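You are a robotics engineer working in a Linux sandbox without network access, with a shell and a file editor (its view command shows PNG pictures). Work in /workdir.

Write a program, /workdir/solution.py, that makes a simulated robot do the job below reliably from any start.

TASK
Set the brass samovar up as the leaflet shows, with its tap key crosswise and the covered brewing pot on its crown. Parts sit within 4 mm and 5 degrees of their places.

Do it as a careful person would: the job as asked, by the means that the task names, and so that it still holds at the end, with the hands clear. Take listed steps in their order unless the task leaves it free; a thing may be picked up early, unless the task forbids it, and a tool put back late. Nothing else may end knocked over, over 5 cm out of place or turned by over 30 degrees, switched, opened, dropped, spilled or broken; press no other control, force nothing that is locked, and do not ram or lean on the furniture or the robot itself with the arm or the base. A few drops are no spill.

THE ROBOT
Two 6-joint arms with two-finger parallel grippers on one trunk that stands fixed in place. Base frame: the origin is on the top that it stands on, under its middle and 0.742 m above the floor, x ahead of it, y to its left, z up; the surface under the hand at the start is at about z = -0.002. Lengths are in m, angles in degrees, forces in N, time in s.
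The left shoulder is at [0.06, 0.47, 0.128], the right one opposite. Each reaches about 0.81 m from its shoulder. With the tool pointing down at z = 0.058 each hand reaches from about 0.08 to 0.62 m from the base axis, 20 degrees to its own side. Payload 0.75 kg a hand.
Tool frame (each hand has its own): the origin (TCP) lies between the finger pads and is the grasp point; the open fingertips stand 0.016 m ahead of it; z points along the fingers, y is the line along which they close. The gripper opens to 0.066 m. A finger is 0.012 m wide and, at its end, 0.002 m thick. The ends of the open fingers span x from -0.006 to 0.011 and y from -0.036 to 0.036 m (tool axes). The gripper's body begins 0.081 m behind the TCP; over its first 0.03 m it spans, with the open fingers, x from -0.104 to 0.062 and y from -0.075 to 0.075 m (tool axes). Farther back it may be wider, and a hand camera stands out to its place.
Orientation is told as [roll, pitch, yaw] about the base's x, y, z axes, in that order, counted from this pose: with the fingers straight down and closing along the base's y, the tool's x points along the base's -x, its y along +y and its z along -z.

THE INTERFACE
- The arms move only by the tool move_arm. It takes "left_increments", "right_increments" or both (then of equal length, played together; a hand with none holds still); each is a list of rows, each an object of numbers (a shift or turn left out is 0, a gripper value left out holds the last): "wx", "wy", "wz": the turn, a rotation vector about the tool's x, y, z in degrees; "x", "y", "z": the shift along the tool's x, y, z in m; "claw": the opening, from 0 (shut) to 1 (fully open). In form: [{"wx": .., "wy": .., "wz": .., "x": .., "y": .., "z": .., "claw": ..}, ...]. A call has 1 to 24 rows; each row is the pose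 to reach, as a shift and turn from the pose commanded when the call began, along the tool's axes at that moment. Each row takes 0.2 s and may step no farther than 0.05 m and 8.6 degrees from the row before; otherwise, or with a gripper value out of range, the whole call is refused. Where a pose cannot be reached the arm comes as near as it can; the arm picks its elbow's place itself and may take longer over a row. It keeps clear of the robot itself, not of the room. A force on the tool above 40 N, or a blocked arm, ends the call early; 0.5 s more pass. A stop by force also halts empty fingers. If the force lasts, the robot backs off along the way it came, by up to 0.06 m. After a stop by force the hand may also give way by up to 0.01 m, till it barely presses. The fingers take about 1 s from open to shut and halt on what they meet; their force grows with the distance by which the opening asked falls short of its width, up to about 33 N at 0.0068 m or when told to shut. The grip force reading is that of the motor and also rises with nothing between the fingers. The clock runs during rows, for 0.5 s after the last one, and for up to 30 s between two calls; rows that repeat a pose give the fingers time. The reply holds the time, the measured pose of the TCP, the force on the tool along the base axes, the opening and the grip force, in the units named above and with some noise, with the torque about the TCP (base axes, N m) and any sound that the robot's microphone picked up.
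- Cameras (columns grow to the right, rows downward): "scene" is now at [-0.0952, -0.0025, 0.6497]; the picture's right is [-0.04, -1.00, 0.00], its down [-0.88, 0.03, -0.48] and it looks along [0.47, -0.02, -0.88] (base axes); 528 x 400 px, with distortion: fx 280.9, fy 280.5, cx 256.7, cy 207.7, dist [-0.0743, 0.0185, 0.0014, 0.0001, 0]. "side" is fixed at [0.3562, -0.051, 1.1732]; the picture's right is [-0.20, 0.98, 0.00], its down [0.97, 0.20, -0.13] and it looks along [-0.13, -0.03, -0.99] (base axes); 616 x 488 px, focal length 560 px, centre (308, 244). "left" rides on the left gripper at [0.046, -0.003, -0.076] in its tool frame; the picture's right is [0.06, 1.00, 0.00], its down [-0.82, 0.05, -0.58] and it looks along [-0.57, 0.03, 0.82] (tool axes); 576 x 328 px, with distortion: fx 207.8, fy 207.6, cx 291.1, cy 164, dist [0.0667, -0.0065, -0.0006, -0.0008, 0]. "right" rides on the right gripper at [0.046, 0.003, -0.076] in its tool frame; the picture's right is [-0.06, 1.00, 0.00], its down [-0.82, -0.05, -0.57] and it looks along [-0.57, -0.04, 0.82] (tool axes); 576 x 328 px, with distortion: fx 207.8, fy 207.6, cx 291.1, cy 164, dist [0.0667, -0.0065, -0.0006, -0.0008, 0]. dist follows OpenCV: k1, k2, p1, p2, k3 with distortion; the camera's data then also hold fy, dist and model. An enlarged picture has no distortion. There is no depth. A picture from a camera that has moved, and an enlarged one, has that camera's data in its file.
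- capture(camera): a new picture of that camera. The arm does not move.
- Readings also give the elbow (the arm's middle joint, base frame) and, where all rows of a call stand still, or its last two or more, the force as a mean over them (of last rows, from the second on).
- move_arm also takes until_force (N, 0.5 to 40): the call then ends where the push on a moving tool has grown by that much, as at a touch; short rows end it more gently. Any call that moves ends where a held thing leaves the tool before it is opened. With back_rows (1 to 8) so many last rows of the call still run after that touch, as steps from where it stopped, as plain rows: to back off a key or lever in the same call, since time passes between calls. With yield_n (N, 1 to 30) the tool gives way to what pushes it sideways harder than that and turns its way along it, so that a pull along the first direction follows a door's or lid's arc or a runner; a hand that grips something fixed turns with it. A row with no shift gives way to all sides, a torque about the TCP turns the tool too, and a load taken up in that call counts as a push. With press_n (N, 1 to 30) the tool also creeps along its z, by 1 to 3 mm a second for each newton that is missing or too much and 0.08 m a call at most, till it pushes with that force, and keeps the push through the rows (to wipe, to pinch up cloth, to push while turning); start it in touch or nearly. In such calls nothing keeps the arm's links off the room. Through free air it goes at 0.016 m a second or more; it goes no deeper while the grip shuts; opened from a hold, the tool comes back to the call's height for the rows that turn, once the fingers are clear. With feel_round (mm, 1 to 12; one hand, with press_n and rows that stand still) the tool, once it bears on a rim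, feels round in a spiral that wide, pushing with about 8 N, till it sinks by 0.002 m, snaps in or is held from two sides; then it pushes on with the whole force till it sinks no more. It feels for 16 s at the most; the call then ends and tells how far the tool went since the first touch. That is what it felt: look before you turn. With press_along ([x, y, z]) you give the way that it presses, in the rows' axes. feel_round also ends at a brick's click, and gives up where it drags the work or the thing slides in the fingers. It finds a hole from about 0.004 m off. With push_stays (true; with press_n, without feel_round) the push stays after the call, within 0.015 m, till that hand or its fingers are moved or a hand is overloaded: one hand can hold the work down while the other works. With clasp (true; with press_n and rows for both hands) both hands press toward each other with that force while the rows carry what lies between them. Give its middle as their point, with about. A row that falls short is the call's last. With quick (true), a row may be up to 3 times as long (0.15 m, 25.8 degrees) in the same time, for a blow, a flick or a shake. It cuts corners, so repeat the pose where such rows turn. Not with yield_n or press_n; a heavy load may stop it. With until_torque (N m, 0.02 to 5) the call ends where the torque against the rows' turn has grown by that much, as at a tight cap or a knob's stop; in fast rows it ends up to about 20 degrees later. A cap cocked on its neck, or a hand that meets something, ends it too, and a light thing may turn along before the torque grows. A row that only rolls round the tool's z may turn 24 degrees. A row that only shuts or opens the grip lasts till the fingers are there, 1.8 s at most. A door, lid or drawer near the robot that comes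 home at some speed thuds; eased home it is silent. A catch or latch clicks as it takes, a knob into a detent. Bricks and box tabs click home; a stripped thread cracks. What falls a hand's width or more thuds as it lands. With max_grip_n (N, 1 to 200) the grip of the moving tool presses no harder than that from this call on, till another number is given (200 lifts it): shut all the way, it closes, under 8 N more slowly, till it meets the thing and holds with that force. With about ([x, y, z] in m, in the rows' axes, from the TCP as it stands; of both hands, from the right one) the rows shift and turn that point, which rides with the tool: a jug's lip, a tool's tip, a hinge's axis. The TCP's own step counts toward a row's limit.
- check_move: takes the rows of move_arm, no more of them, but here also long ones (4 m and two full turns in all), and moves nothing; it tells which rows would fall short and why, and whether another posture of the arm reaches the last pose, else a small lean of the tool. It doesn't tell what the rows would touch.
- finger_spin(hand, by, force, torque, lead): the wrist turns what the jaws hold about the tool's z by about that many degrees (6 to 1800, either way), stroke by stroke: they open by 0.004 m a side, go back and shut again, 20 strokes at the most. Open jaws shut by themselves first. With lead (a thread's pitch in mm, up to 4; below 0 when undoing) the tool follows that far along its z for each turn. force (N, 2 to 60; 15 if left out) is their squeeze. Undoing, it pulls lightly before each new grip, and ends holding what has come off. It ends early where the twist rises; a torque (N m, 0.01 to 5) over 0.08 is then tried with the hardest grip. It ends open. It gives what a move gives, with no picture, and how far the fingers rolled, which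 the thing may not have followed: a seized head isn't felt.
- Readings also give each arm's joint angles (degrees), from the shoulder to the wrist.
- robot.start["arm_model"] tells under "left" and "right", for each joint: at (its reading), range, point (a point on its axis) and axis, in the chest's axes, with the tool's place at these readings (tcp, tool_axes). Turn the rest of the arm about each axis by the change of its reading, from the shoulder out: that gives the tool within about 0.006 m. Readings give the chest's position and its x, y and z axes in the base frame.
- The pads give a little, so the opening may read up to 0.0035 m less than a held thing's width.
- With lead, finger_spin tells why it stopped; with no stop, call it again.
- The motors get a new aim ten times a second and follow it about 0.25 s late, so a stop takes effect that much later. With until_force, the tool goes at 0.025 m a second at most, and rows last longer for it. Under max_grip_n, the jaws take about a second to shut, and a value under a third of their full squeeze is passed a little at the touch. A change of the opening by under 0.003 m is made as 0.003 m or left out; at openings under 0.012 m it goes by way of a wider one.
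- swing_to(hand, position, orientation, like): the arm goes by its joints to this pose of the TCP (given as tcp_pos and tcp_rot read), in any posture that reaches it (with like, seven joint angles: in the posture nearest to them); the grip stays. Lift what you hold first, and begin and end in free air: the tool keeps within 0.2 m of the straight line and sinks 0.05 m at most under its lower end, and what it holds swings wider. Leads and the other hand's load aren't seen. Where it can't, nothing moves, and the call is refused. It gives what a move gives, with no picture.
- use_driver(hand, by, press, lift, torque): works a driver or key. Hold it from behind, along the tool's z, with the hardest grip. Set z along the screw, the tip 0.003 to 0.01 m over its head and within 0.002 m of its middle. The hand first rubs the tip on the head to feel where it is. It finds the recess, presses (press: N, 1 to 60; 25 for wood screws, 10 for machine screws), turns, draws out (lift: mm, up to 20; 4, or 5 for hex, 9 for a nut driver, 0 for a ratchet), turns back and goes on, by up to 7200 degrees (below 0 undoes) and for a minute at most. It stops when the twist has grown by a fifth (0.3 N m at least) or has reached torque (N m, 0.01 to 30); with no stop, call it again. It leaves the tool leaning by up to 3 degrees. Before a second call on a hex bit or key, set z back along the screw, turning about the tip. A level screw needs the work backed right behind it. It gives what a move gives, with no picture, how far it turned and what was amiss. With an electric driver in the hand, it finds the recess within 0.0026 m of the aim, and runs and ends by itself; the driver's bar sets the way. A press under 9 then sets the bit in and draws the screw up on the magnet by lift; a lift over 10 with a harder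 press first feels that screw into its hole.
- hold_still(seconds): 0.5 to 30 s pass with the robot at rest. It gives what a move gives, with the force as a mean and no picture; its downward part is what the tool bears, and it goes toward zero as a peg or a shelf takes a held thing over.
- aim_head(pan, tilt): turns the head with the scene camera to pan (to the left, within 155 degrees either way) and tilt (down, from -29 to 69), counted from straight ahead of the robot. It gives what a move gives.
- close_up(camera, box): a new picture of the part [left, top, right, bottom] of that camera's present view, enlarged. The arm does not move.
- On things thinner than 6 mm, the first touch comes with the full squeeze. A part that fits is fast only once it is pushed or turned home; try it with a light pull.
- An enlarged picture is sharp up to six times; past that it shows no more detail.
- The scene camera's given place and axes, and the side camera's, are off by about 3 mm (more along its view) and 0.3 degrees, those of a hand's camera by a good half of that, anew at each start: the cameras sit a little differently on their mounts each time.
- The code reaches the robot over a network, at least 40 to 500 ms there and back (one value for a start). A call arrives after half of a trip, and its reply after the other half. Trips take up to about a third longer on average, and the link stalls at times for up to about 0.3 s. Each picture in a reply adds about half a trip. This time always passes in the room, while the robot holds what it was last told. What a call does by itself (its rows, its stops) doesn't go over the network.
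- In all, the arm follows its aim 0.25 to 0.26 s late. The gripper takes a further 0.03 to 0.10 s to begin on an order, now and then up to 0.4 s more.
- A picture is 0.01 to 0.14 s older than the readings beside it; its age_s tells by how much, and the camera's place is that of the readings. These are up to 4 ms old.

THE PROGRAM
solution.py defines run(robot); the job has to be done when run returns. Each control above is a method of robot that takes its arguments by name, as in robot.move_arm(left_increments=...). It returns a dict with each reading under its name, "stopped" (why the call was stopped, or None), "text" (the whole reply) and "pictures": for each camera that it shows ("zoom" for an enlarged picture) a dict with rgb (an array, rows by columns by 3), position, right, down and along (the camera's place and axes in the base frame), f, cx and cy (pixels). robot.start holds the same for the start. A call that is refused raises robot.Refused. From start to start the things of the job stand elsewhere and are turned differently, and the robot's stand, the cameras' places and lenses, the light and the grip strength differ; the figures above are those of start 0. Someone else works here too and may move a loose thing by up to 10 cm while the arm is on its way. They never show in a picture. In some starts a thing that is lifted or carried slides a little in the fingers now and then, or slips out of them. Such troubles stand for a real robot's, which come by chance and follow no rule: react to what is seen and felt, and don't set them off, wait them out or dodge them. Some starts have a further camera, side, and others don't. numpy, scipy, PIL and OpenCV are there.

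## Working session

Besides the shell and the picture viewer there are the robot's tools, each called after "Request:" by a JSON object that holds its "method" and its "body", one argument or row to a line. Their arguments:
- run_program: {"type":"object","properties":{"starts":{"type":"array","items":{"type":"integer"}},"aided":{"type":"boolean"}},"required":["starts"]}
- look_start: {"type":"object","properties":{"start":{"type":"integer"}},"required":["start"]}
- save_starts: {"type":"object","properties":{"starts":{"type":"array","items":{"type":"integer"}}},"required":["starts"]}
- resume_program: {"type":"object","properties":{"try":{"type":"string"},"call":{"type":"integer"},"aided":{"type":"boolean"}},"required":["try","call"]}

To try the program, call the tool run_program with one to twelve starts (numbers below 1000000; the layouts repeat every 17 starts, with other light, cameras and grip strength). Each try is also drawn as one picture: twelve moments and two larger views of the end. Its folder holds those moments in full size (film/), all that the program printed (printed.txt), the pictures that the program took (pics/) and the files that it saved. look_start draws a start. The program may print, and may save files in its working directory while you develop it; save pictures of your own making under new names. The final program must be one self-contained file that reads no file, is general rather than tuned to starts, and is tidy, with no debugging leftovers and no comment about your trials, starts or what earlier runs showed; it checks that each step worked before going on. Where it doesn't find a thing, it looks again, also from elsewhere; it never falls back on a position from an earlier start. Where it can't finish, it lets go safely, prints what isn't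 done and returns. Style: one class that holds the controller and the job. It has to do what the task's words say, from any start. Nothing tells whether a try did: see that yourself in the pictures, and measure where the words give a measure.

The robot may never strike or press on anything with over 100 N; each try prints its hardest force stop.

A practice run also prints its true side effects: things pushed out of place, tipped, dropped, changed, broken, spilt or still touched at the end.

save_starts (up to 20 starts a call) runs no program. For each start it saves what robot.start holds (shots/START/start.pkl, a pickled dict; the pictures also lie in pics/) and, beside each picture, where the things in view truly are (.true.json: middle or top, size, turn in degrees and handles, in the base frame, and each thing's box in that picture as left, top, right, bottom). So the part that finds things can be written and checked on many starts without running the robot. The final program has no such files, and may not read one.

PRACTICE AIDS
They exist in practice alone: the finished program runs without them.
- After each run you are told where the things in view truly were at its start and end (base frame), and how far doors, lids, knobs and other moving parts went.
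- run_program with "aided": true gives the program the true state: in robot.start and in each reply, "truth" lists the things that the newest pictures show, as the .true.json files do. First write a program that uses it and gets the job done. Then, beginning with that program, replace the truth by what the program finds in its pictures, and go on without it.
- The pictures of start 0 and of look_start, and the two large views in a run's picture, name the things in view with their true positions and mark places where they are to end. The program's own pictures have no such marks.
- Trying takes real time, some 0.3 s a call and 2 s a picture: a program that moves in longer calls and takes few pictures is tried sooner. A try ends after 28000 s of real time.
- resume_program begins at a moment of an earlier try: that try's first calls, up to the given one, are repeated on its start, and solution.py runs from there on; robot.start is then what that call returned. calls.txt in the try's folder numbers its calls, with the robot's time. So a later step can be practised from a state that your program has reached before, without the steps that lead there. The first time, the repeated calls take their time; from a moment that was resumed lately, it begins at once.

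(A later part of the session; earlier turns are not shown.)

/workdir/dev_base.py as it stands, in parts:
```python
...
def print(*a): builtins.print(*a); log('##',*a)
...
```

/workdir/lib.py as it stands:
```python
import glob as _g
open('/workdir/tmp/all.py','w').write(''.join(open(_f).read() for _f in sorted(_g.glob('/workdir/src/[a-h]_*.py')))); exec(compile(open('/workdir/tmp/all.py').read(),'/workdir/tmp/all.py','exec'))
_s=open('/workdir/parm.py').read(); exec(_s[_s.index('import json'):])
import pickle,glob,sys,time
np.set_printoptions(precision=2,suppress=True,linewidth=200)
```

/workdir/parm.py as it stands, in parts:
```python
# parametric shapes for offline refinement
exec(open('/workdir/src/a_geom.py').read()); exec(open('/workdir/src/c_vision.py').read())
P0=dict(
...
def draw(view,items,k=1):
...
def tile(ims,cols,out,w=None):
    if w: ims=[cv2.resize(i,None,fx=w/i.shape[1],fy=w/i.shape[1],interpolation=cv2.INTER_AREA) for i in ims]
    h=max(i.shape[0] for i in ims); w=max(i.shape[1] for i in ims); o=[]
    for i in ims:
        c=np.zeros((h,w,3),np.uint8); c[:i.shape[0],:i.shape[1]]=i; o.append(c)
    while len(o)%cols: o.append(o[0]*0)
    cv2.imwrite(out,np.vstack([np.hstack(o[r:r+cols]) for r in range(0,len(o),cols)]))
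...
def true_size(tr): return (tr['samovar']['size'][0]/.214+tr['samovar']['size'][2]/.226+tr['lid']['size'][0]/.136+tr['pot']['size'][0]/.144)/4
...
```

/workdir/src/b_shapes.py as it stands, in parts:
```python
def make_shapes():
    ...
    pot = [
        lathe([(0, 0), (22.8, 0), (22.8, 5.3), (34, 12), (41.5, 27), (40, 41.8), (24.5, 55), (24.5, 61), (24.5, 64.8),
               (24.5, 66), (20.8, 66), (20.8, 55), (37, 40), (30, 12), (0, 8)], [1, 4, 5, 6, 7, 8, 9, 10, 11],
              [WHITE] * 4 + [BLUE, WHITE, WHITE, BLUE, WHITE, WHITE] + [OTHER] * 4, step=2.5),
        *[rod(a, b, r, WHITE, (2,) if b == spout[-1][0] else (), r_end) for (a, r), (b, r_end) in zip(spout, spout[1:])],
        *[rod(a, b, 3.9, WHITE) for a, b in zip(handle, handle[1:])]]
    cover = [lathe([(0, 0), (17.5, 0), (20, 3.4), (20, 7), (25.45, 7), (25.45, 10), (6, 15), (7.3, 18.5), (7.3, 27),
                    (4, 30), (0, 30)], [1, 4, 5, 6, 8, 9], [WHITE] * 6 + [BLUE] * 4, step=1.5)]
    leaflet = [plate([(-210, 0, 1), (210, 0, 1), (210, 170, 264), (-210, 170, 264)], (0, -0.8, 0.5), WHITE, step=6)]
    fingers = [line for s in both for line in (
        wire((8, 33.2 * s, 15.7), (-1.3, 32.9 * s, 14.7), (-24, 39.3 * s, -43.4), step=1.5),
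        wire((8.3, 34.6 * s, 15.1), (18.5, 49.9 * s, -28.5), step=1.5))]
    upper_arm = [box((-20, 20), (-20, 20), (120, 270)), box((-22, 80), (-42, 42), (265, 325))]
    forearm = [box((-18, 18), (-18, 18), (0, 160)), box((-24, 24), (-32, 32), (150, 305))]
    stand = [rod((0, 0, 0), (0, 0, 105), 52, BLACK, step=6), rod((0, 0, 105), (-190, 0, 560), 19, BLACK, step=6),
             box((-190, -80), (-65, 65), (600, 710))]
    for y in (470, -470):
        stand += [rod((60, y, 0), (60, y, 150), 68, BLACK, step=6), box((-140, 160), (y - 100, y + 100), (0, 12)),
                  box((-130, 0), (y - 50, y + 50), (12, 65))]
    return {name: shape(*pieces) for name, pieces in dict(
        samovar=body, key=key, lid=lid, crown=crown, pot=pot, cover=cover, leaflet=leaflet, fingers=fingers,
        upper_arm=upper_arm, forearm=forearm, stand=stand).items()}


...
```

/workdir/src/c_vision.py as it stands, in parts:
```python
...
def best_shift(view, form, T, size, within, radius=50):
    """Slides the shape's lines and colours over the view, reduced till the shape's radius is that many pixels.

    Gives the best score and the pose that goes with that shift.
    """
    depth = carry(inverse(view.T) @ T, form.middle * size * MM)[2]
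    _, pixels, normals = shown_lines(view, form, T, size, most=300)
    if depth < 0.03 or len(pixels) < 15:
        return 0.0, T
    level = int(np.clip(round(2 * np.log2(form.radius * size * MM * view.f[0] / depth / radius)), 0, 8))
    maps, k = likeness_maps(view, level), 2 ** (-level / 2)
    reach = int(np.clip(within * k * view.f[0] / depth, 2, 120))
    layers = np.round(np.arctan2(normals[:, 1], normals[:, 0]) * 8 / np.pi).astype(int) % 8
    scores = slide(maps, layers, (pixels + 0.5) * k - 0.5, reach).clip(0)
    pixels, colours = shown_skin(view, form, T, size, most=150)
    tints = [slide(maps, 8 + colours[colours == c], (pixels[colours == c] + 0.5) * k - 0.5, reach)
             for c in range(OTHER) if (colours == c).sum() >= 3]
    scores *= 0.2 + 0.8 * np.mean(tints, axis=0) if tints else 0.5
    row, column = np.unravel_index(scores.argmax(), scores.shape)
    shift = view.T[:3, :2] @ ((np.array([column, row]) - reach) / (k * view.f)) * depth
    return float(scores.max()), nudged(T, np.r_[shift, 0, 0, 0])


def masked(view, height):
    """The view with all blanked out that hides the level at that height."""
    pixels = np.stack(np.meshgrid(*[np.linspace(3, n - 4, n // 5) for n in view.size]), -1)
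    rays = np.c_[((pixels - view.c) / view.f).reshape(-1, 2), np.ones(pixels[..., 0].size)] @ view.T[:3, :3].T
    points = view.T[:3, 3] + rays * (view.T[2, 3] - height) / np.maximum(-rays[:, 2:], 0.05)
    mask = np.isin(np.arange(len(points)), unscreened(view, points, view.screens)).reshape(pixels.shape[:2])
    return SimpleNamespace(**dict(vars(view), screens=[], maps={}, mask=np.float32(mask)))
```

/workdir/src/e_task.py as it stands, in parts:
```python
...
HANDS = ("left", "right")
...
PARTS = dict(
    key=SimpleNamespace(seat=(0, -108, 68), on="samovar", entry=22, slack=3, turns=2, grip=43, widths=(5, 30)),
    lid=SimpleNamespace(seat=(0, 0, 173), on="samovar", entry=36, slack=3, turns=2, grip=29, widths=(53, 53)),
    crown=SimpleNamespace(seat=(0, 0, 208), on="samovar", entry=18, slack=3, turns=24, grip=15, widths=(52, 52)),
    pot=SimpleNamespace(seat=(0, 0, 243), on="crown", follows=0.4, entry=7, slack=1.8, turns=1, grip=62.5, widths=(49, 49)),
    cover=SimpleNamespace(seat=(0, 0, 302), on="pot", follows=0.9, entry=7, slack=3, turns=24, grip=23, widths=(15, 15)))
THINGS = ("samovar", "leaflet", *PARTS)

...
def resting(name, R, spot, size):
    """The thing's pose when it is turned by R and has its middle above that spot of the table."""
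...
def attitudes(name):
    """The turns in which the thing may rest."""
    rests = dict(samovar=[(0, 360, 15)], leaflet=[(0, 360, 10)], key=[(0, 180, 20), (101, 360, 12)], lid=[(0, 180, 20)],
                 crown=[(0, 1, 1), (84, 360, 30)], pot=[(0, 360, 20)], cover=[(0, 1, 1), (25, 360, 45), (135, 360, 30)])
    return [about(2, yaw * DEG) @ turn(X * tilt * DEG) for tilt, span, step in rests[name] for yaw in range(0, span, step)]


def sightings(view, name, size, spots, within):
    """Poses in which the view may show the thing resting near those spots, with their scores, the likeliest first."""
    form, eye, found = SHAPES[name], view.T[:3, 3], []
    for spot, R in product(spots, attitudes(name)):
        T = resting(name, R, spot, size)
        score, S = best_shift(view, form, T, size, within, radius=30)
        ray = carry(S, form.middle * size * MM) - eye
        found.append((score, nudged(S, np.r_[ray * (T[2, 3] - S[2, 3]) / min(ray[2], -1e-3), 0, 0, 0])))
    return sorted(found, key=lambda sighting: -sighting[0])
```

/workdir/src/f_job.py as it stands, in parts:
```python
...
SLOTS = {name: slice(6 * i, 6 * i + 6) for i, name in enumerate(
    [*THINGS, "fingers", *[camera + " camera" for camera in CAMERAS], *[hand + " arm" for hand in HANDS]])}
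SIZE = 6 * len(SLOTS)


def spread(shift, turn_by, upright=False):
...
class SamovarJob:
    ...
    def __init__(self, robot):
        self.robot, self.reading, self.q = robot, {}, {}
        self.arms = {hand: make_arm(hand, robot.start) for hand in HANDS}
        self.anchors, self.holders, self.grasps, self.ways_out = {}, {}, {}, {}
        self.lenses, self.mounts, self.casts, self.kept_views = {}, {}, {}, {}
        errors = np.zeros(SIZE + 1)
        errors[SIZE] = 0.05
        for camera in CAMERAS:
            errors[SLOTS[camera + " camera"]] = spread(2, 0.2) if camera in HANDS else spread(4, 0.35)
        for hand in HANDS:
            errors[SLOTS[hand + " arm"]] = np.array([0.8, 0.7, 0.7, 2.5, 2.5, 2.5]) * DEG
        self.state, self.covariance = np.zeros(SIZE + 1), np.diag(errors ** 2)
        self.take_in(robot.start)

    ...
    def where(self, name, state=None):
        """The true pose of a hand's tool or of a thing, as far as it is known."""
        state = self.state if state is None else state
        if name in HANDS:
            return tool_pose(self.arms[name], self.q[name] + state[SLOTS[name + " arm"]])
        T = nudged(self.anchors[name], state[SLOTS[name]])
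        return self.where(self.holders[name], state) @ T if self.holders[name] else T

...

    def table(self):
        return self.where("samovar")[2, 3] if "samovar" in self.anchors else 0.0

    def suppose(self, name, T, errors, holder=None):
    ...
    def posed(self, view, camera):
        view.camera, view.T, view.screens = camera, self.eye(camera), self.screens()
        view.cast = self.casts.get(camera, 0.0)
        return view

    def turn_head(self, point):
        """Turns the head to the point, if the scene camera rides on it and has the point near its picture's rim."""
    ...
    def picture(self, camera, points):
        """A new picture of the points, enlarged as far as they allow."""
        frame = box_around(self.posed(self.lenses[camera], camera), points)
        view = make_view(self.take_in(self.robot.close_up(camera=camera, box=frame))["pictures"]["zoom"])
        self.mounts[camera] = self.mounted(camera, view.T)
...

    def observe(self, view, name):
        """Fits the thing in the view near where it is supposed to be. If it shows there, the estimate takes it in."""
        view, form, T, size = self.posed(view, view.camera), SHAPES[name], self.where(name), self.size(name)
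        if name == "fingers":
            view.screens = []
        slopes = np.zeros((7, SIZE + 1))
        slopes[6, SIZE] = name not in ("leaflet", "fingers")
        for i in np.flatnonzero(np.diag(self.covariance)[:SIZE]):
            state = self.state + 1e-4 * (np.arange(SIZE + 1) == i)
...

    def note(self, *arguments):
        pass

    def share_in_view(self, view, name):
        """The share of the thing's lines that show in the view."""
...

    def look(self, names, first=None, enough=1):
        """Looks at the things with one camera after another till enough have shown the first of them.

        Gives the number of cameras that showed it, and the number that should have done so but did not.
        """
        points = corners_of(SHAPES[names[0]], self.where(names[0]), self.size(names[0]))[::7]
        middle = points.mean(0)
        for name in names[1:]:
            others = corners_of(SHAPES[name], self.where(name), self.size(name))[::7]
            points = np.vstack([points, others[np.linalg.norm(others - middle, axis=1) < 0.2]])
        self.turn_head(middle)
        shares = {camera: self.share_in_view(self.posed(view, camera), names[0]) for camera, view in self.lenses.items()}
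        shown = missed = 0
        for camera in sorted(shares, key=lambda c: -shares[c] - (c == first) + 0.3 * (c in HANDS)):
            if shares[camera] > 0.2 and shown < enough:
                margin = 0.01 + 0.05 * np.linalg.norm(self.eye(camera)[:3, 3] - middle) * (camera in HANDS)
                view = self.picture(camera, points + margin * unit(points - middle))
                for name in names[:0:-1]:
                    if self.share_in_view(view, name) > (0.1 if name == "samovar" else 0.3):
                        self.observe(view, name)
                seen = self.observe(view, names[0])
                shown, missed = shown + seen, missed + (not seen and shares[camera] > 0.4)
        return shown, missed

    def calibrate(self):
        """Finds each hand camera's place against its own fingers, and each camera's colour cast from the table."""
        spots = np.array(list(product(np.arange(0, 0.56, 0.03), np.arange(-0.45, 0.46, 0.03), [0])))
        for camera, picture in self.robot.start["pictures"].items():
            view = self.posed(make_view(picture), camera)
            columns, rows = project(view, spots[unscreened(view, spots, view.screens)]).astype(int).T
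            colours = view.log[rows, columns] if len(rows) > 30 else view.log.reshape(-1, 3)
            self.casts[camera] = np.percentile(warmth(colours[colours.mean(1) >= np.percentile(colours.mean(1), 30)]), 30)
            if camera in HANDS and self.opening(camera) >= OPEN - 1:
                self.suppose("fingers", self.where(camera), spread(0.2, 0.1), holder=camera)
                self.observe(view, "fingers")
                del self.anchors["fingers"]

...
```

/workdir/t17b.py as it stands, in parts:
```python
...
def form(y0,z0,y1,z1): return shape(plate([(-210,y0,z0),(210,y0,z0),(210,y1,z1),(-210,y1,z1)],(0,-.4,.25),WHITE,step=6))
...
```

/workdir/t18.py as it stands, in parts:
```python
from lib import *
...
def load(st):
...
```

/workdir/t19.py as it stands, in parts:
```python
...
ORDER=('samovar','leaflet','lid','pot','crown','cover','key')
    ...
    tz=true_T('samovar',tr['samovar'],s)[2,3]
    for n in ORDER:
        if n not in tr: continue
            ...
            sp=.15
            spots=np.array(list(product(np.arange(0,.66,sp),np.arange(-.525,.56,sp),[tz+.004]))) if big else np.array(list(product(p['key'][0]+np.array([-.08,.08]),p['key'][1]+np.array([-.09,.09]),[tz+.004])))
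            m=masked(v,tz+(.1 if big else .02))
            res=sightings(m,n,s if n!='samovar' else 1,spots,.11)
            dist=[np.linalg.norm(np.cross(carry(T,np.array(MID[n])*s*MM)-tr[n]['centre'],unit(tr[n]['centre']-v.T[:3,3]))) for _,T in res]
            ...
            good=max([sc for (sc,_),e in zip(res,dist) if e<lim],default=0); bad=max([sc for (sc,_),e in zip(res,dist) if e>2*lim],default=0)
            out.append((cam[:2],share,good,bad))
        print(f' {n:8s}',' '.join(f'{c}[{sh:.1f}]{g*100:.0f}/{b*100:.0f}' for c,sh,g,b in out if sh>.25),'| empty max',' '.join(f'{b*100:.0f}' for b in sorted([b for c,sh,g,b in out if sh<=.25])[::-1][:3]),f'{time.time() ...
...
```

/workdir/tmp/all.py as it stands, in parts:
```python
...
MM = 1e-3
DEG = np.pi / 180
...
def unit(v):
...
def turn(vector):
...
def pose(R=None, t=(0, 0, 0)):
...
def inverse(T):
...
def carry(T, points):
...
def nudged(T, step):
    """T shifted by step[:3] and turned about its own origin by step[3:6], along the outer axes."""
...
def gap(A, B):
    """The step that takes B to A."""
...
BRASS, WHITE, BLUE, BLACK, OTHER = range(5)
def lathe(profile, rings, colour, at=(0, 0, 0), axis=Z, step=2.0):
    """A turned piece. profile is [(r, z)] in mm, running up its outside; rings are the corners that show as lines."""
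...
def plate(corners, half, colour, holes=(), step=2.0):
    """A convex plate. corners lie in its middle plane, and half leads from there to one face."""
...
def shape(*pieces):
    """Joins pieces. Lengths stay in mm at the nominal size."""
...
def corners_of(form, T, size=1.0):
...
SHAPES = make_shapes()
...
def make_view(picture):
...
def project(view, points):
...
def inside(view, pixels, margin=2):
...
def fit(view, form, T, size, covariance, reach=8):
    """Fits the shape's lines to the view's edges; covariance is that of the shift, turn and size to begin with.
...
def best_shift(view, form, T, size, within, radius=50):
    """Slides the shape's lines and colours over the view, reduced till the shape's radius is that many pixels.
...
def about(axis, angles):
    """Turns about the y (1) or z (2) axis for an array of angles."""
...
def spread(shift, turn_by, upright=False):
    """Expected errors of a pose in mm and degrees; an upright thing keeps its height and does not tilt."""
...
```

View /workdir/tmp/m.png

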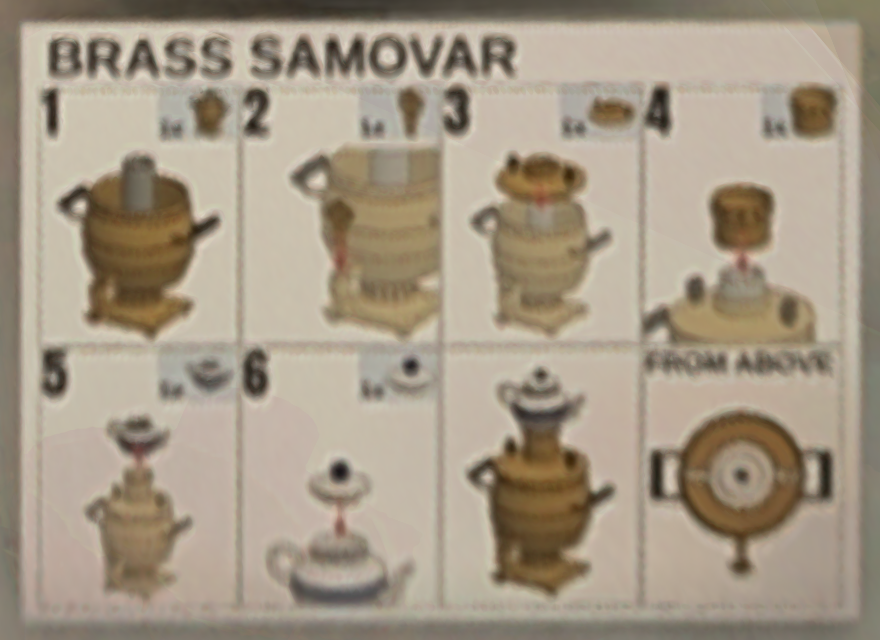

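```bash
cd /workdir && python - <<'E'
s=open('src/b_shapes.py').read()
old=s[s.index('    leaflet = [plate'):s.index('    fingers = [')]
s=s.replace(old,'''    up, out = np.array([0, 0.502, 0.865]), np.array([0, -0.865, 0.502])
    leaflet = [
        plate([u * X + v * up + 6 * Z for u, v in ((-210, 0), (210, 0), (210, 301), (-210, 301))], 0.5 * out, WHITE, step=6),
        *[lathe([(r, 0.6), (0, 0.7)], [0] * (r > 30), BRASS, u * X + v * up + 6 * Z, out, step=3)
          for u, v, r in ((-151, 194, 26), (50, 60, 24), (150.5, 72.5, 32), (151, 201, 15))]]
''')
open('src/b_shapes.py','w').write(s)
s=open('src/e_task.py').read()
s=s.replace('''        score, S = best_shift(view, form, T, size, within, radius=30)
        ray = carry(S, form.middle * size * MM) - eye
        found.append((score, nudged(S, np.r_[ray * (T[2, 3] - S[2, 3]) / min(ray[2], -1e-3), 0, 0, 0])))
''','''        share = inside(view, project(view, corners_of(form, T, size)[::20])).mean()
        if share > 0.4:
            score, S = best_shift(view, form, T, size, within, radius=30)
            ray = carry(S, form.middle * size * MM) - eye
            found.append((score * share, nudged(S, np.r_[ray * (T[2, 3] - S[2, 3]) / min(ray[2], -1e-3), 0, 0, 0])))
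''')
open('src/e_task.py','w').write(s)
s=open('t19.py').read()
s=s.replace("out.append((cam[:2],share,good,bad))","out.append((cam[:2],share*(big or (abs(np.array(tr[n]['centre'][:2])-p['key'])<[.17,.19]).all()),good,bad))")
s=s.replace("for n in ORDER:","for n in ORDER[:2]:")
open('t19.py','w').write(s)
E
(OMP_NUM_THREADS=1 python t19.py 102 103 104 105 106 107 > tmp/a.txt 2>&1 &  OMP_NUM_THREADS=1 python t19.py 108 109 110 111 112 113 > tmp/b.txt 2>&1; wait); cat tmp/a.txt tmp/b.txt | grep -v START | sort -s -k1,1
```

```text
 leaflet  sc[0.9]21/10 ri[0.5]19/19 le[0.8]7/20 si[0.7]12/15 | empty max  8s
 leaflet  sc[1.0]19/15 ri[1.0]13/21 le[0.9]11/21 si[0.7]12/16 | empty max  8s
 leaflet  sc[0.6]8/16 ri[0.4]10/16 le[0.6]10/19 si[1.0]14/13 | empty max  9s
 leaflet  sc[1.0]14/21 ri[0.8]10/24 si[1.0]14/13 | empty max 17 9s
 leaflet  sc[0.9]19/29 ri[0.8]13/21 le[1.0]13/20 si[0.6]12/17 | empty max  9s
 leaflet  sc[1.0]13/17 ri[0.6]12/18 le[0.4]11/19 si[0.9]9/16 | empty max  10s
 leaflet  sc[0.7]11/17 ri[0.4]16/18 le[0.6]14/17 si[0.6]11/13 | empty max  8s
 leaflet  sc[0.9]9/15 ri[0.5]15/16 le[0.6]8/17 si[0.7]12/18 | empty max  9s
 leaflet  sc[0.6]12/11 ri[0.5]13/17 le[0.8]12/19 si[0.7]12/19 | empty max  8s
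 leaflet  sc[1.0]15/16 ri[0.6]11/18 le[0.8]18/18 si[0.8]11/17 | empty max  9s
 leaflet  sc[0.6]8/17 ri[0.6]16/20 le[0.7]14/17 si[0.9]15/12 | empty max  9s
 leaflet  sc[0.9]12/21 ri[0.4]9/18 le[0.6]9/19 si[0.6]11/13 | empty max  9s
 samovar  sc[1.0]22/7 ri[1.0]16/12 le[1.0]17/7 si[1.0]16/9 | empty max  8s
 samovar  sc[0.6]10/6 ri[1.0]17/8 le[0.9]9/7 si[1.0]9/7 | empty max  8s
 samovar  sc[1.0]24/6 ri[0.9]19/7 le[1.0]19/8 si[0.6]13/11 | empty max  8s
 samovar  sc[1.0]25/7 ri[1.0]7/12 le[0.7]10/6 si[1.0]23/6 | empty max  8s
 samovar  sc[1.0]24/6 ri[1.0]14/7 le[1.0]19/9 si[1.0]21/8 | empty max  8s
 samovar  sc[0.9]13/6 ri[0.8]20/7 le[0.9]17/8 si[0.9]19/7 | empty max  8s
 samovar  sc[1.0]28/6 ri[1.0]16/9 le[1.0]18/7 si[1.0]21/7 | empty max  7s
 samovar  sc[0.7]10/7 ri[1.0]17/9 le[1.0]17/8 si[1.0]20/8 | empty max  8s
 samovar  sc[0.9]11/6 ri[1.0]17/10 le[1.0]14/7 si[1.0]22/8 | empty max  8s
 samovar  sc[0.9]10/7 ri[1.0]17/9 le[1.0]10/7 si[1.0]20/7 | empty max  8s
 samovar  sc[1.0]21/5 ri[1.0]20/9 le[1.0]20/9 si[0.7]11/9 | empty max  8s
 samovar  sc[0.6]9/6 ri[1.0]18/8 le[1.0]19/8 si[1.0]23/8 | empty max  8s
```

```bash
cd /workdir && python - <<'E'
s=open('src/e_task.py').read()
old=s[s.index('    rests = dict('):s.index('\n\ndef sightings')]
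s=s.replace(old,'''    rests = dict(samovar={0: range(0, 360, 20)}, leaflet={0: range(-130, -49, 8)}, lid={0: range(0, 180, 20)},
                 key={0: range(0, 180, 20), 101: range(0, 360, 12)}, crown={0: [0], 84: range(0, 360, 30)},
                 pot={0: range(0, 360, 20)}, cover={0: [0], 25: range(0, 360, 45), 135: range(0, 360, 30)})
    return [about(2, yaw * DEG) @ turn(X * tilt * DEG) for tilt, yaws in rests[name].items() for yaw in yaws]
''')
open('src/e_task.py','w').write(s)
s=open('src/c_vision.py').read()
s=s.replace("scores *= 0.2 + 0.8 * np.mean(tints, axis=0) if tints else 0.5","scores *= np.prod(0.1 + 0.9 * np.array(tints), axis=0) ** (1 / len(tints)) if tints else 0.5")
open('src/c_vision.py','w').write(s)
s=open('t19.py').read()
s=s.replace("sp=.15","sp=.08").replace("np.array([-.08,.08])","np.arange(-.12,.13,.08)").replace("np.array([-.09,.09])","np.arange(-.135,.14,.09)").replace("spots,.11)","spots,.06)")
s=s.replace("for n in ORDER[:2]:","for n in ORDER:")
open('t19.py','w').write(s)
E
(OMP_NUM_THREADS=1 python t19.py 102 103 104 105 106 107 > tmp/a.txt 2>&1 &  OMP_NUM_THREADS=1 python t19.py 108 109 110 111 112 113 > tmp/b.txt 2>&1; wait); cat tmp/a.txt tmp/b.txt | grep -v START | sort -s -k1,1
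```

```text
 cover    sc[0.7]19/7 sc[0.7]21/6 | empty max 10 8 8 11s
 cover    si[1.0]22/7 si[1.0]22/7 | empty max 9 8 8 10s
 cover    sc[1.0]28/9 sc[1.0]30/6 | empty max 7 7 7 12s
 cover    sc[1.0]31/8 si[1.0]37/8 | empty max 9 9 8 11s
 cover    sc[0.9]33/7 si[1.0]27/8 | empty max 10 10 8 13s
 cover    sc[0.7]20/8 sc[0.7]19/8 | empty max 14 8 7 14s
 cover    sc[1.0]33/8 sc[1.0]31/7 si[1.0]30/8 si[1.0]30/8 | empty max 8 8 8 10s
 cover    sc[1.0]33/7 si[0.9]24/7 | empty max 10 9 8 11s
 cover    sc[1.0]38/7 si[1.0]24/6 | empty max 7 7 7 10s
 cover    sc[1.0]39/7 | empty max 10 9 8 12s
 cover    sc[1.0]27/8 si[0.3]4/6 | empty max 8 8 7 14s
 cover    sc[1.0]39/9 si[0.5]11/7 | empty max 11 8 8 12s
 crown    sc[1.0]23/4 si[0.5]10/4 | empty max 10 8 6 6s
 crown    sc[1.0]24/10 si[0.7]9/6 | empty max 10 6 5 6s
 crown    sc[1.0]26/5 si[1.0]20/2 | empty max 13 11 10 6s
 crown    sc[1.0]28/6 si[1.0]15/2 | empty max 7 6 6 6s
 crown    sc[1.0]31/7 si[0.3]4/9 | empty max 12 11 10 6s
 crown    sc[1.0]19/3 sc[1.0]21/4 si[1.0]32/6 si[1.0]31/10 | empty max 16 10 9 7s
 crown    sc[1.0]30/7 si[1.0]24/8 | empty max 8 7 7 6s
 crown    si[1.0]33/3 | empty max 8 7 6 6s
 crown    sc[1.0]17/2 | empty max 8 6 6 6s
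 crown    sc[0.9]28/8 si[0.3]0/7 | empty max 10 9 7 6s
 crown    sc[1.0]26/3 | empty max 10 10 8 6s
 crown    sc[1.0]26/7 sc[1.0]27/3 si[0.6]11/4 si[0.6]9/4 | empty max 7 7 7 6s
 key      si[1.0]22/6 | empty max 15 14 7 17s
 key      sc[1.0]21/5 si[1.0]23/11 | empty max 19 14 14 16s
 key      sc[1.0]26/11 si[1.0]21/10 | empty max 19 12 9 18s
 key      sc[1.0]15/6 si[1.0]15/2 | empty max 12 10 10 18s
 key      sc[1.0]25/8 si[1.0]30/10 | empty max 14 14 12 19s
 key      sc[1.0]19/9 si[1.0]20/9 | empty max 17 14 12 21s
 key      sc[1.0]13/13 si[1.0]26/12 | empty max 14 12 11 17s
 key      sc[1.0]23/10 si[1.0]27/14 | empty max 18 10 10 18s
 key      si[1.0]26/13 si[1.0]23/8 | empty max 17 10 9 16s
 key      sc[1.0]22/4 si[1.0]27/7 | empty max 14 11 11 18s
 key      sc[1.0]21/6 si[1.0]18/7 | empty max 14 14 13 23s
 key      sc[1.0]17/6 sc[1.0]18/11 si[1.0]25/11 si[1.0]26/17 | empty max 13 10 7 19s
 leaflet  sc[0.9]12/9 ri[0.5]7/11 le[0.8]10/15 si[0.7]9/14 | empty max  8s
 leaflet  sc[1.0]15/11 ri[1.0]8/21 le[0.9]16/11 si[0.7]7/10 | empty max  8s
 leaflet  sc[0.6]8/5 ri[0.4]5/12 le[0.6]7/17 si[1.0]16/10 | empty max  9s
 leaflet  sc[1.0]13/8 ri[0.8]7/20 si[1.0]14/13 | empty max 17 9s
 leaflet  sc[0.9]15/7 ri[0.8]8/16 le[1.0]14/12 si[0.6]10/8 | empty max  8s
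 leaflet  sc[1.0]14/13 ri[0.6]6/15 le[0.4]14/16 si[0.9]8/7 | empty max  10s
 leaflet  sc[0.7]10/6 ri[0.4]7/15 le[0.6]12/16 si[0.6]10/7 | empty max  9s
 leaflet  sc[0.9]10/9 ri[0.5]9/15 le[0.6]7/18 si[0.7]9/10 | empty max  9s
 leaflet  sc[0.6]10/12 ri[0.5]7/14 le[0.8]15/14 si[0.7]8/11 | empty max  8s
 leaflet  sc[1.0]12/8 ri[0.6]9/13 le[0.8]18/17 si[0.8]7/6 | empty max  9s
 leaflet  sc[0.6]7/5 ri[0.6]7/13 le[0.7]12/15 si[0.9]12/11 | empty max  8s
 leaflet  sc[0.9]11/7 ri[0.4]5/12 le[0.6]12/11 si[0.6]7/7 | empty max  9s
 lid      sc[0.5]9/3 si[0.9]15/3 | empty max 6 6 5 4s
 lid      sc[0.9]17/2 si[0.6]7/3 | empty max 7 6 6 4s
 lid      sc[1.0]29/6 si[1.0]31/4 | empty max 5 4 4 4s
 lid      sc[0.5]2/2 si[0.4]7/2 | empty max 5 5 4 4s
 lid      si[1.0]22/5 | empty max 7 6 5 4s
 lid      sc[1.0]33/3 si[1.0]36/3 | empty max 4 4 4 5s
 lid      sc[0.8]20/7 si[0.3]3/4 | empty max 6 6 6 4s
 lid      sc[0.6]10/3 si[0.9]15/5 | empty max 7 7 6 4s
 lid      sc[0.9]24/3 si[1.0]6/4 | empty max 8 6 5 4s
 lid      sc[0.7]12/3 si[1.0]19/4 | empty max 5 4 4 4s
 lid      sc[1.0]32/5 si[1.0]30/5 | empty max 6 5 4 4s
 lid      sc[0.7]21/3 si[0.7]4/5 | empty max 7 6 6 4s
 pot      sc[0.3]2/7 sc[0.3]2/5 si[1.0]19/3 si[1.0]19/3 | empty max 8 7 3 8s
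 pot      sc[0.8]10/3 si[1.0]20/6 | empty max 9 6 5 7s
 pot      sc[1.0]22/5 sc[1.0]25/4 si[0.6]5/7 si[0.6]5/6 | empty max 15 7 6 8s
 pot      sc[1.0]11/4 si[1.0]25/8 | empty max 16 13 10 8s
 pot      sc[0.9]4/3 si[0.5]2/3 | empty max 15 6 5 7s
 pot      sc[1.0]12/10 | empty max 17 14 8 10s
 pot      sc[1.0]10/3 si[1.0]22/3 | empty max 11 9 5 8s
 pot      sc[1.0]29/6 si[1.0]19/3 | empty max 8 6 4 8s
 pot      sc[1.0]20/11 si[1.0]11/4 | empty max 6 6 4 8s
 pot      sc[0.6]7/4 si[1.0]20/6 | empty max 13 9 6 8s
 pot      sc[1.0]24/3 si[0.9]12/4 | empty max 6 6 4 8s
 pot      sc[0.9]10/2 si[1.0]17/3 | empty max 19 12 4 8s
 samovar  sc[1.0]18/6 ri[1.0]14/9 le[1.0]15/7 si[1.0]13/8 | empty max  18s
 samovar  sc[0.6]8/4 ri[1.0]16/9 le[0.9]7/6 si[1.0]9/6 | empty max  17s
 samovar  sc[1.0]24/5 ri[0.9]20/6 le[1.0]22/7 si[0.6]12/6 | empty max  18s
 samovar  sc[1.0]21/4 ri[1.0]6/11 le[0.7]13/6 si[1.0]20/5 | empty max  19s
 samovar  sc[1.0]22/4 ri[1.0]15/7 le[1.0]18/8 si[1.0]21/7 | empty max  17s
 samovar  sc[0.9]11/6 ri[0.8]15/6 le[0.9]18/7 si[0.9]13/5 | empty max  21s
 samovar  sc[1.0]28/5 ri[1.0]17/8 le[1.0]22/7 si[1.0]23/6 | empty max  18s
 samovar  sc[0.7]11/3 ri[1.0]19/7 le[1.0]21/6 si[1.0]20/7 | empty max  19s
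 samovar  sc[0.9]10/5 ri[1.0]18/8 le[1.0]12/6 si[1.0]23/7 | empty max  17s
 samovar  sc[0.9]8/4 ri[1.0]16/7 le[1.0]9/6 si[1.0]17/5 | empty max  19s
 samovar  sc[1.0]23/6 ri[1.0]21/8 le[1.0]18/9 si[0.7]10/7 | empty max  18s
 samovar  sc[0.6]9/5 ri[1.0]24/7 le[1.0]19/8 si[1.0]23/7 | empty max  20s
```

```bash
cd /workdir && cat > t20.py <<'E'
from t18 import *
ims=[];V=[]
for st in range(102,114):
    d,j,tr=load(st); s=true_size(tr); b=tr['lidboard']; print(st,round(s,3),b['size'],b['foot_top_z'],b['yaw'])
    F=shape(lathe([(13,0),(13,24),(5,24),(5,10),(0,10)],[0,1,2],BRASS,step=1.5)); SHAPES['peg']=F; best=[]
    for p in d['pics'][4:16]:
        v=make_view(p['pic']); v.cast=j.casts[p['camera']]
        for dx,dy in product((-.07,0,.07),repeat=2):
            T=pose(None,(b['centre'][0]+dx,b['centre'][1]+dy,b['foot_top_z'][0]+.009)); sc,S=best_shift(v,F,T,s,.04,30)
            ray=S[:3,3]-v.T[:3,3]; S=nudged(S,np.r_[ray*(T[2,3]-S[2,3])/ray[2],0,0,0]); best.append((sc,S,v))
    sc,S,v=max(best,key=lambda b:b[0]); f=fit(v,F,S,s,np.diag(np.r_[spread(3,.3),.001]**2),4)
    print('   ',round(sc,2),round(f.match,2),turn(-Z*b['yaw']*DEG)@(f.T[:3,3]-b['centre'])/MM); V.append((v,f.T,s))
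    c=project(v,f.T[:3,3]+.012*Z).astype(int); im=draw(v,[(F,f.T,s)],4); ims.append(im[max(4*c[1]-150,0):4*c[1]+150,max(4*c[0]-150,0):4*c[0]+150])
tile(ims,6,'tmp/m.png')
for r,h,ri in product((12,13,14),(20,22,24,26),(4,5,6)):
    F=shape(lathe([(r,0),(r,h),(ri,h),(ri,10),(0,10)],[0,1,2],BRASS,step=1.5)); m=np.mean([fit(v,F,T,s,np.diag(np.r_[spread(3,.3),.001]**2),4).match for v,T,s in V])
    if m>.72: print(r,h,ri,round(m,3))
E
OMP_NUM_THREADS=1 python t20.py
```

```text
102 1.057 [0.19, 0.253, 0.035] [-0.002, 0.033] -120.0
    0.17 0.27 [ 60.88 -70.76  -8.12]
103 0.949 [0.171, 0.228, 0.031] [-0.006, 0.025] -72.0
    0.25 0.77 [88.37 65.82 -6.65]
104 1.017 [0.183, 0.244, 0.034] [-0.009, 0.024] -124.0
    0.2 0.46 [ 57.4  -72.46  -7.93]
105 0.971 [0.175, 0.233, 0.032] [-0.008, 0.024] -102.0
    0.14 0.29 [-58.77  18.22  -6.91]
106 0.972 [0.175, 0.233, 0.032] [-0.009, 0.023] -81.0
    0.19 0.79 [ 31.96 -86.85  -6.39]
107 0.929 [0.167, 0.223, 0.031] [-0.004, 0.027] -107.0
    0.16 0.71 [ 27.87 -75.85  -6.97]
108 0.992 [0.178, 0.237, 0.033] [-0.003, 0.029] -77.0
    0.17 0.3 [-57.24  78.48  -7.57]
109 0.949 [0.171, 0.228, 0.031] [-0.006, 0.026] -120.0
    0.17 0.51 [-26.26 116.33  -6.67]
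110 0.95 [0.171, 0.228, 0.031] [0.0, 0.031] -83.0
    0.19 0.58 [ 30.32 -76.39  -6.56]
111 0.935 [0.168, 0.224, 0.031] [-0.004, 0.027] -112.0
    0.16 0.52 [-75.77  73.46  -6.1 ]
112 1.006 [0.181, 0.242, 0.033] [-0.002, 0.032] -93.0
    0.15 0.55 [65.32 96.34 -8.2 ]
113 1.068 [0.192, 0.256, 0.035] [-0.006, 0.03] -105.0
    0.15 0.73 [ 35.15 -84.49  -8.54]
```

View /workdir/tmp/m.png

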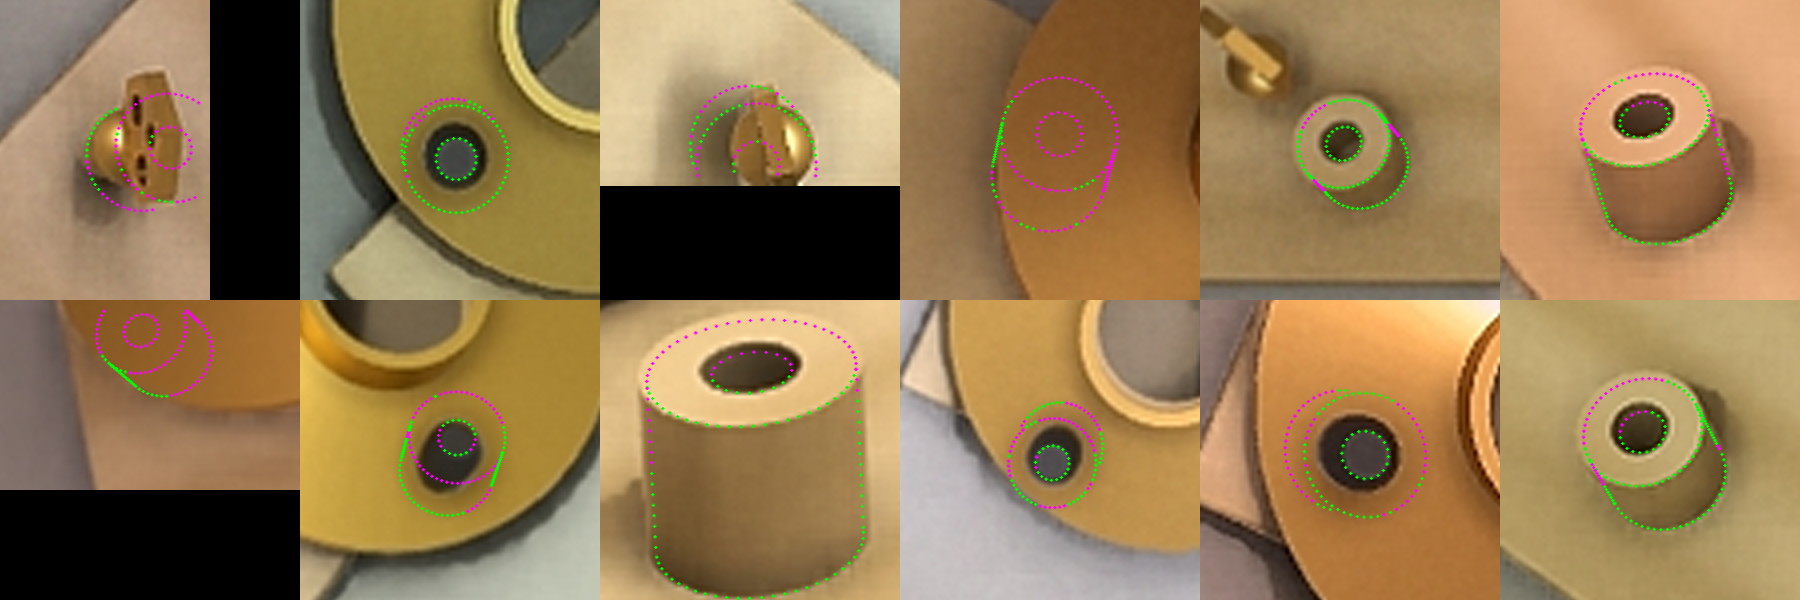

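```bash
cd /workdir && python - <<'E'
def sub(f,*pairs):
    s=open(f).read()
    for a,b in zip(pairs[::2],pairs[1::2]):
        if isinstance(a,tuple): i=s.index(a[0]); k=s.index(a[1],i) if a[1] else len(s); s=s[:i]+b+s[k:]
        else: assert s.count(a)==1,(f,a,s.count(a)); s=s.replace(a,b)
    open(f,'w').write(s)
import inspect
open('ed.py','w').write('''def sub(f,*pairs):
    s=open(f).read()
    for a,b in zip(pairs[::2],pairs[1::2]):
        if isinstance(a,tuple): i=s.index(a[0]); k=s.index(a[1],i) if a[1] else len(s); s=s[:i]+b+s[k:]
        else: assert s.count(a)==1,(f,a,s.count(a)); s=s.replace(a,b)
    open(f,'w').write(s)
''')
sub('src/b_shapes.py',('    leaflet = [','    fingers = ['),'''    prints = [(-151, 194, 26, BRASS), (50, 60, 24, BRASS), (150.5, 72.5, 32, BRASS), (151, 201, 15, BRASS),
              (120, 283, 12, WHITE), (185, 200, 12, WHITE), (-185, 85, 12, WHITE), (-20, 70, 12, WHITE)]
    leaflet = [
        plate([u * X + v * up + 6 * Z for u, v in ((-210, 0), (210, 0), (210, 301), (-210, 301))], 0.5 * out, OTHER, step=6),
        *[lathe([(r, 0.6), (0, 0.7)], [0] * (r > 30), colour, u * X + v * up + 6 * Z, out, 3) for u, v, r, colour in prints]]
    peg = [lathe([(0, 0), (13.6, 0), (13.6, 24), (6, 24), (6, 4), (0, 4)], [1, 2, 3], [BRASS] * 3 + [OTHER] * 2, step=1.5)]
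''',"cover=cover, leaflet=leaflet, fingers=fingers,","cover=cover, leaflet=leaflet, peg=peg, fingers=fingers,")
sub('src/c_vision.py',"if tints else 0.5","if tints else 0.1",
'''

def masked(''','''

def widest(covariance):
    return np.sqrt(np.linalg.eigvalsh(covariance).max())


def fits(view, form, T, size, doubt):
    """Fits of the shape begun from T, and from the likeliest other poses that the doubt allows."""
    turning = widest(doubt[3:6, 3:6])
    within = 3 * widest(doubt[:3, :3]) + turning * form.radius * MM + 0.004
    ray = unit(T[:3, 3] - view.T[:3, 3])
    steps = np.random.default_rng(0).multivariate_normal(np.zeros(7), doubt, int(min(6 * turning / DEG, 40)))
    starts = [best_shift(view, form, nudged(T, np.r_[ray * (ray @ step[:3]), step[3:6]]), size, within)
              for step in (np.zeros(7), *steps)]
    starts = sorted(starts, key=lambda start: -start[0])[:1 + len(starts) // 12]
    return [fit(view, form, start, size, 2 * doubt) for _, start in [(0, T), *starts]]


def masked(''')
sub('src/e_task.py','THINGS = ("samovar", "leaflet", *PARTS)','''THINGS = ("samovar", "leaflet", "lid", "pot", "crown", "cover", "key", "peg")
BOARD = 0.009
PATCHES = np.array(list(product((0.1, 0.42), (0, 0.36, -0.36), [0])))''',
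"pot={0: range(0, 360, 20)},","pot={0: range(0, 360, 20)}, peg={0: [0]},\n                ",
('def sightings',None),'''def sightings(view, name, size, spots, within, radius):
    """Poses in which the view may show the thing resting near those spots, with their scores, the likeliest first."""
    form, eye, found = SHAPES[name], view.T[:3, 3], []
    for spot, R in product(spots, attitudes(name)):
        T = resting(name, R, spot, size)
        share = inside(view, project(view, corners_of(form, T, size)[::20])).mean()
        if share > 0.4:
            score, S = best_shift(view, form, T, size, within, radius)
            ray = carry(S, form.middle * size * MM) - eye
            found.append((score * share, nudged(S, np.r_[ray * (T[2, 3] - S[2, 3]) / min(ray[2], -1e-3), 0, 0, 0])))
    return sorted(found, key=lambda sighting: -sighting[0])


def square(middle, half, count=2):
    """A level grid of points that reaches so far from the middle."""
    return middle + np.array(list(product(np.linspace(-half, half, count), np.linspace(-half, half, count), [0])))
''')
sub('src/f_job.py',
('    def observe(','    def note('),'''    def doubt(self, camera, name):
        """How the thing's pose and size, as that camera sees them, go with the estimate, and their covariance."""
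        eye, T, radius = self.eye(camera), self.where(name), SHAPES[name].radius
        slopes = np.zeros((7, SIZE + 1))
        slopes[6, SIZE] = name not in ("leaflet", "fingers")
        for i in np.flatnonzero(np.diag(self.covariance)[:SIZE]):
            state = self.state + 1e-4 * (np.arange(SIZE + 1) == i)
            slopes[:6, i] = gap(eye @ inverse(self.eye(camera, state)) @ self.where(name, state), T) / 1e-4
        flaw = 2 if name in ("leaflet", "peg") else 0.25
        flaws = np.r_[spread(flaw, flaw / radius / DEG), 0.8 * flaw / radius]
        return slopes, slopes @ self.covariance @ slopes.T + np.diag(flaws ** 2)

    def observe(self, view, name):
        """Fits the thing in the view near where it is supposed to be, and takes that in. Gives how well it shows."""
        view, T, size = self.posed(view, view.camera), self.where(name), self.size(name)
        if name == "fingers":
            view.screens = []
        slopes, doubt = self.doubt(view.camera, name)
        options = fits(view, SHAPES[name], T, size, doubt)
        for found in options:
            noise = np.linalg.inv(found.information + np.diag(np.r_[spread(50, 60), 0.5] ** -2))
            found.surprise = np.r_[gap(found.T, T), found.size - size] + noise @ found.pull
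            found.weights = np.linalg.inv(doubt + noise)
            found.odd = found.surprise @ found.weights @ found.surprise
        best = max(options, key=lambda found: found.match - 0.002 * min(found.odd, 50))
        self.note("fit", view, name, best)
        if best.match < np.interp(widest(doubt[:3, :3]), (0.002, 0.006), (0.55, 0.65)) or best.odd > 40:
            return 0.0
        gain = self.covariance @ slopes.T @ best.weights
        self.state += gain @ best.surprise
        self.covariance -= gain @ slopes @ self.covariance
        self.covariance = (self.covariance + self.covariance.T) / 2
        self.note("fit", view, name, best, True)
        return best.match

''',
('    def look(','    def calibrate('),'''    def viewers(self, name, first=None):
        """The cameras that have the thing in view, each with the share of it that shows, in the order of their use."""
        self.turn_head(self.middle(name))
        shares = {camera: self.share_in_view(self.posed(view, camera), name) for camera, view in self.lenses.items()}
        order = sorted(shares, key=lambda camera: 0.3 * (camera in HANDS) - shares[camera] - 2 * (camera == first))
        return {camera: shares[camera] for camera in order if shares[camera] > 0.2}

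    def close_up(self, camera, name, *neighbours):
        """A picture of the thing with room for its doubt, and with what is near it of its neighbours."""
        middle, points = self.middle(name), self.corners(name)[::7]
        for others in map(self.corners, neighbours):
            points = np.vstack([points, others[np.linalg.norm(others - middle, axis=1) < 0.2][::7]])
        margin = 0.008 + 2.5 * widest(self.doubt(camera, name)[1][:3, :3])
        return self.picture(camera, points + margin * unit(points - middle))

    def look(self, name, *neighbours, first=None, enough=1):
        """Looks at the thing and its neighbours with one camera after another, till enough have shown it.

        Gives the cameras that showed it, and those that should have done so but did not.
        """
        shown, missed = [], []
        for camera, share in self.viewers(name, first).items():
            if len(shown) < enough:
                view = self.close_up(camera, name, *neighbours)
                for other in reversed(neighbours):
                    if self.share_in_view(view, other) > (0.1 if other == "samovar" else 0.3):
                        self.observe(view, other)
                if self.observe(view, name):
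                    shown.append(camera)
                elif share > 0.4:
                    missed.append(camera)
        return shown, missed

''',
'''    def table(self):''','''    def corners(self, name):
        return corners_of(SHAPES[name], self.where(name), self.size(name))

    def middle(self, name):
        return carry(self.where(name), SHAPES[name].middle * self.size(name) * MM)

    def table(self):''',
"if \"samovar\" in self.anchors else 0.0\n","if \"samovar\" in self.anchors else -0.002\n",
"np.array([0.8, 0.7, 0.7, 2.5, 2.5, 2.5]) * DEG","JOINT_ERRORS",
"SIZE = 6 * len(SLOTS)\n","SIZE = 6 * len(SLOTS)\nJOINT_ERRORS = np.array([0.8, 0.7, 0.7, 2.5, 2.5, 2.5]) * DEG\n")
E
grep -n "look(" src/*.py
```

```text
src/f_job.py:208:    def look(self, name, *neighbours, first=None, enough=1):
src/g_find.py:7:        shown, missed = self.look([name], first)
src/g_find.py:10:            if not self.look([name], first, enough=2)[0]:
src/h_work.py:72:        if not self.look([name, *below], hand, enough)[0]:
src/h_work.py:74:            if not self.look([name], hand)[0]:
src/h_work.py:157:        self.look([name, *watched], hand, enough=2)
```

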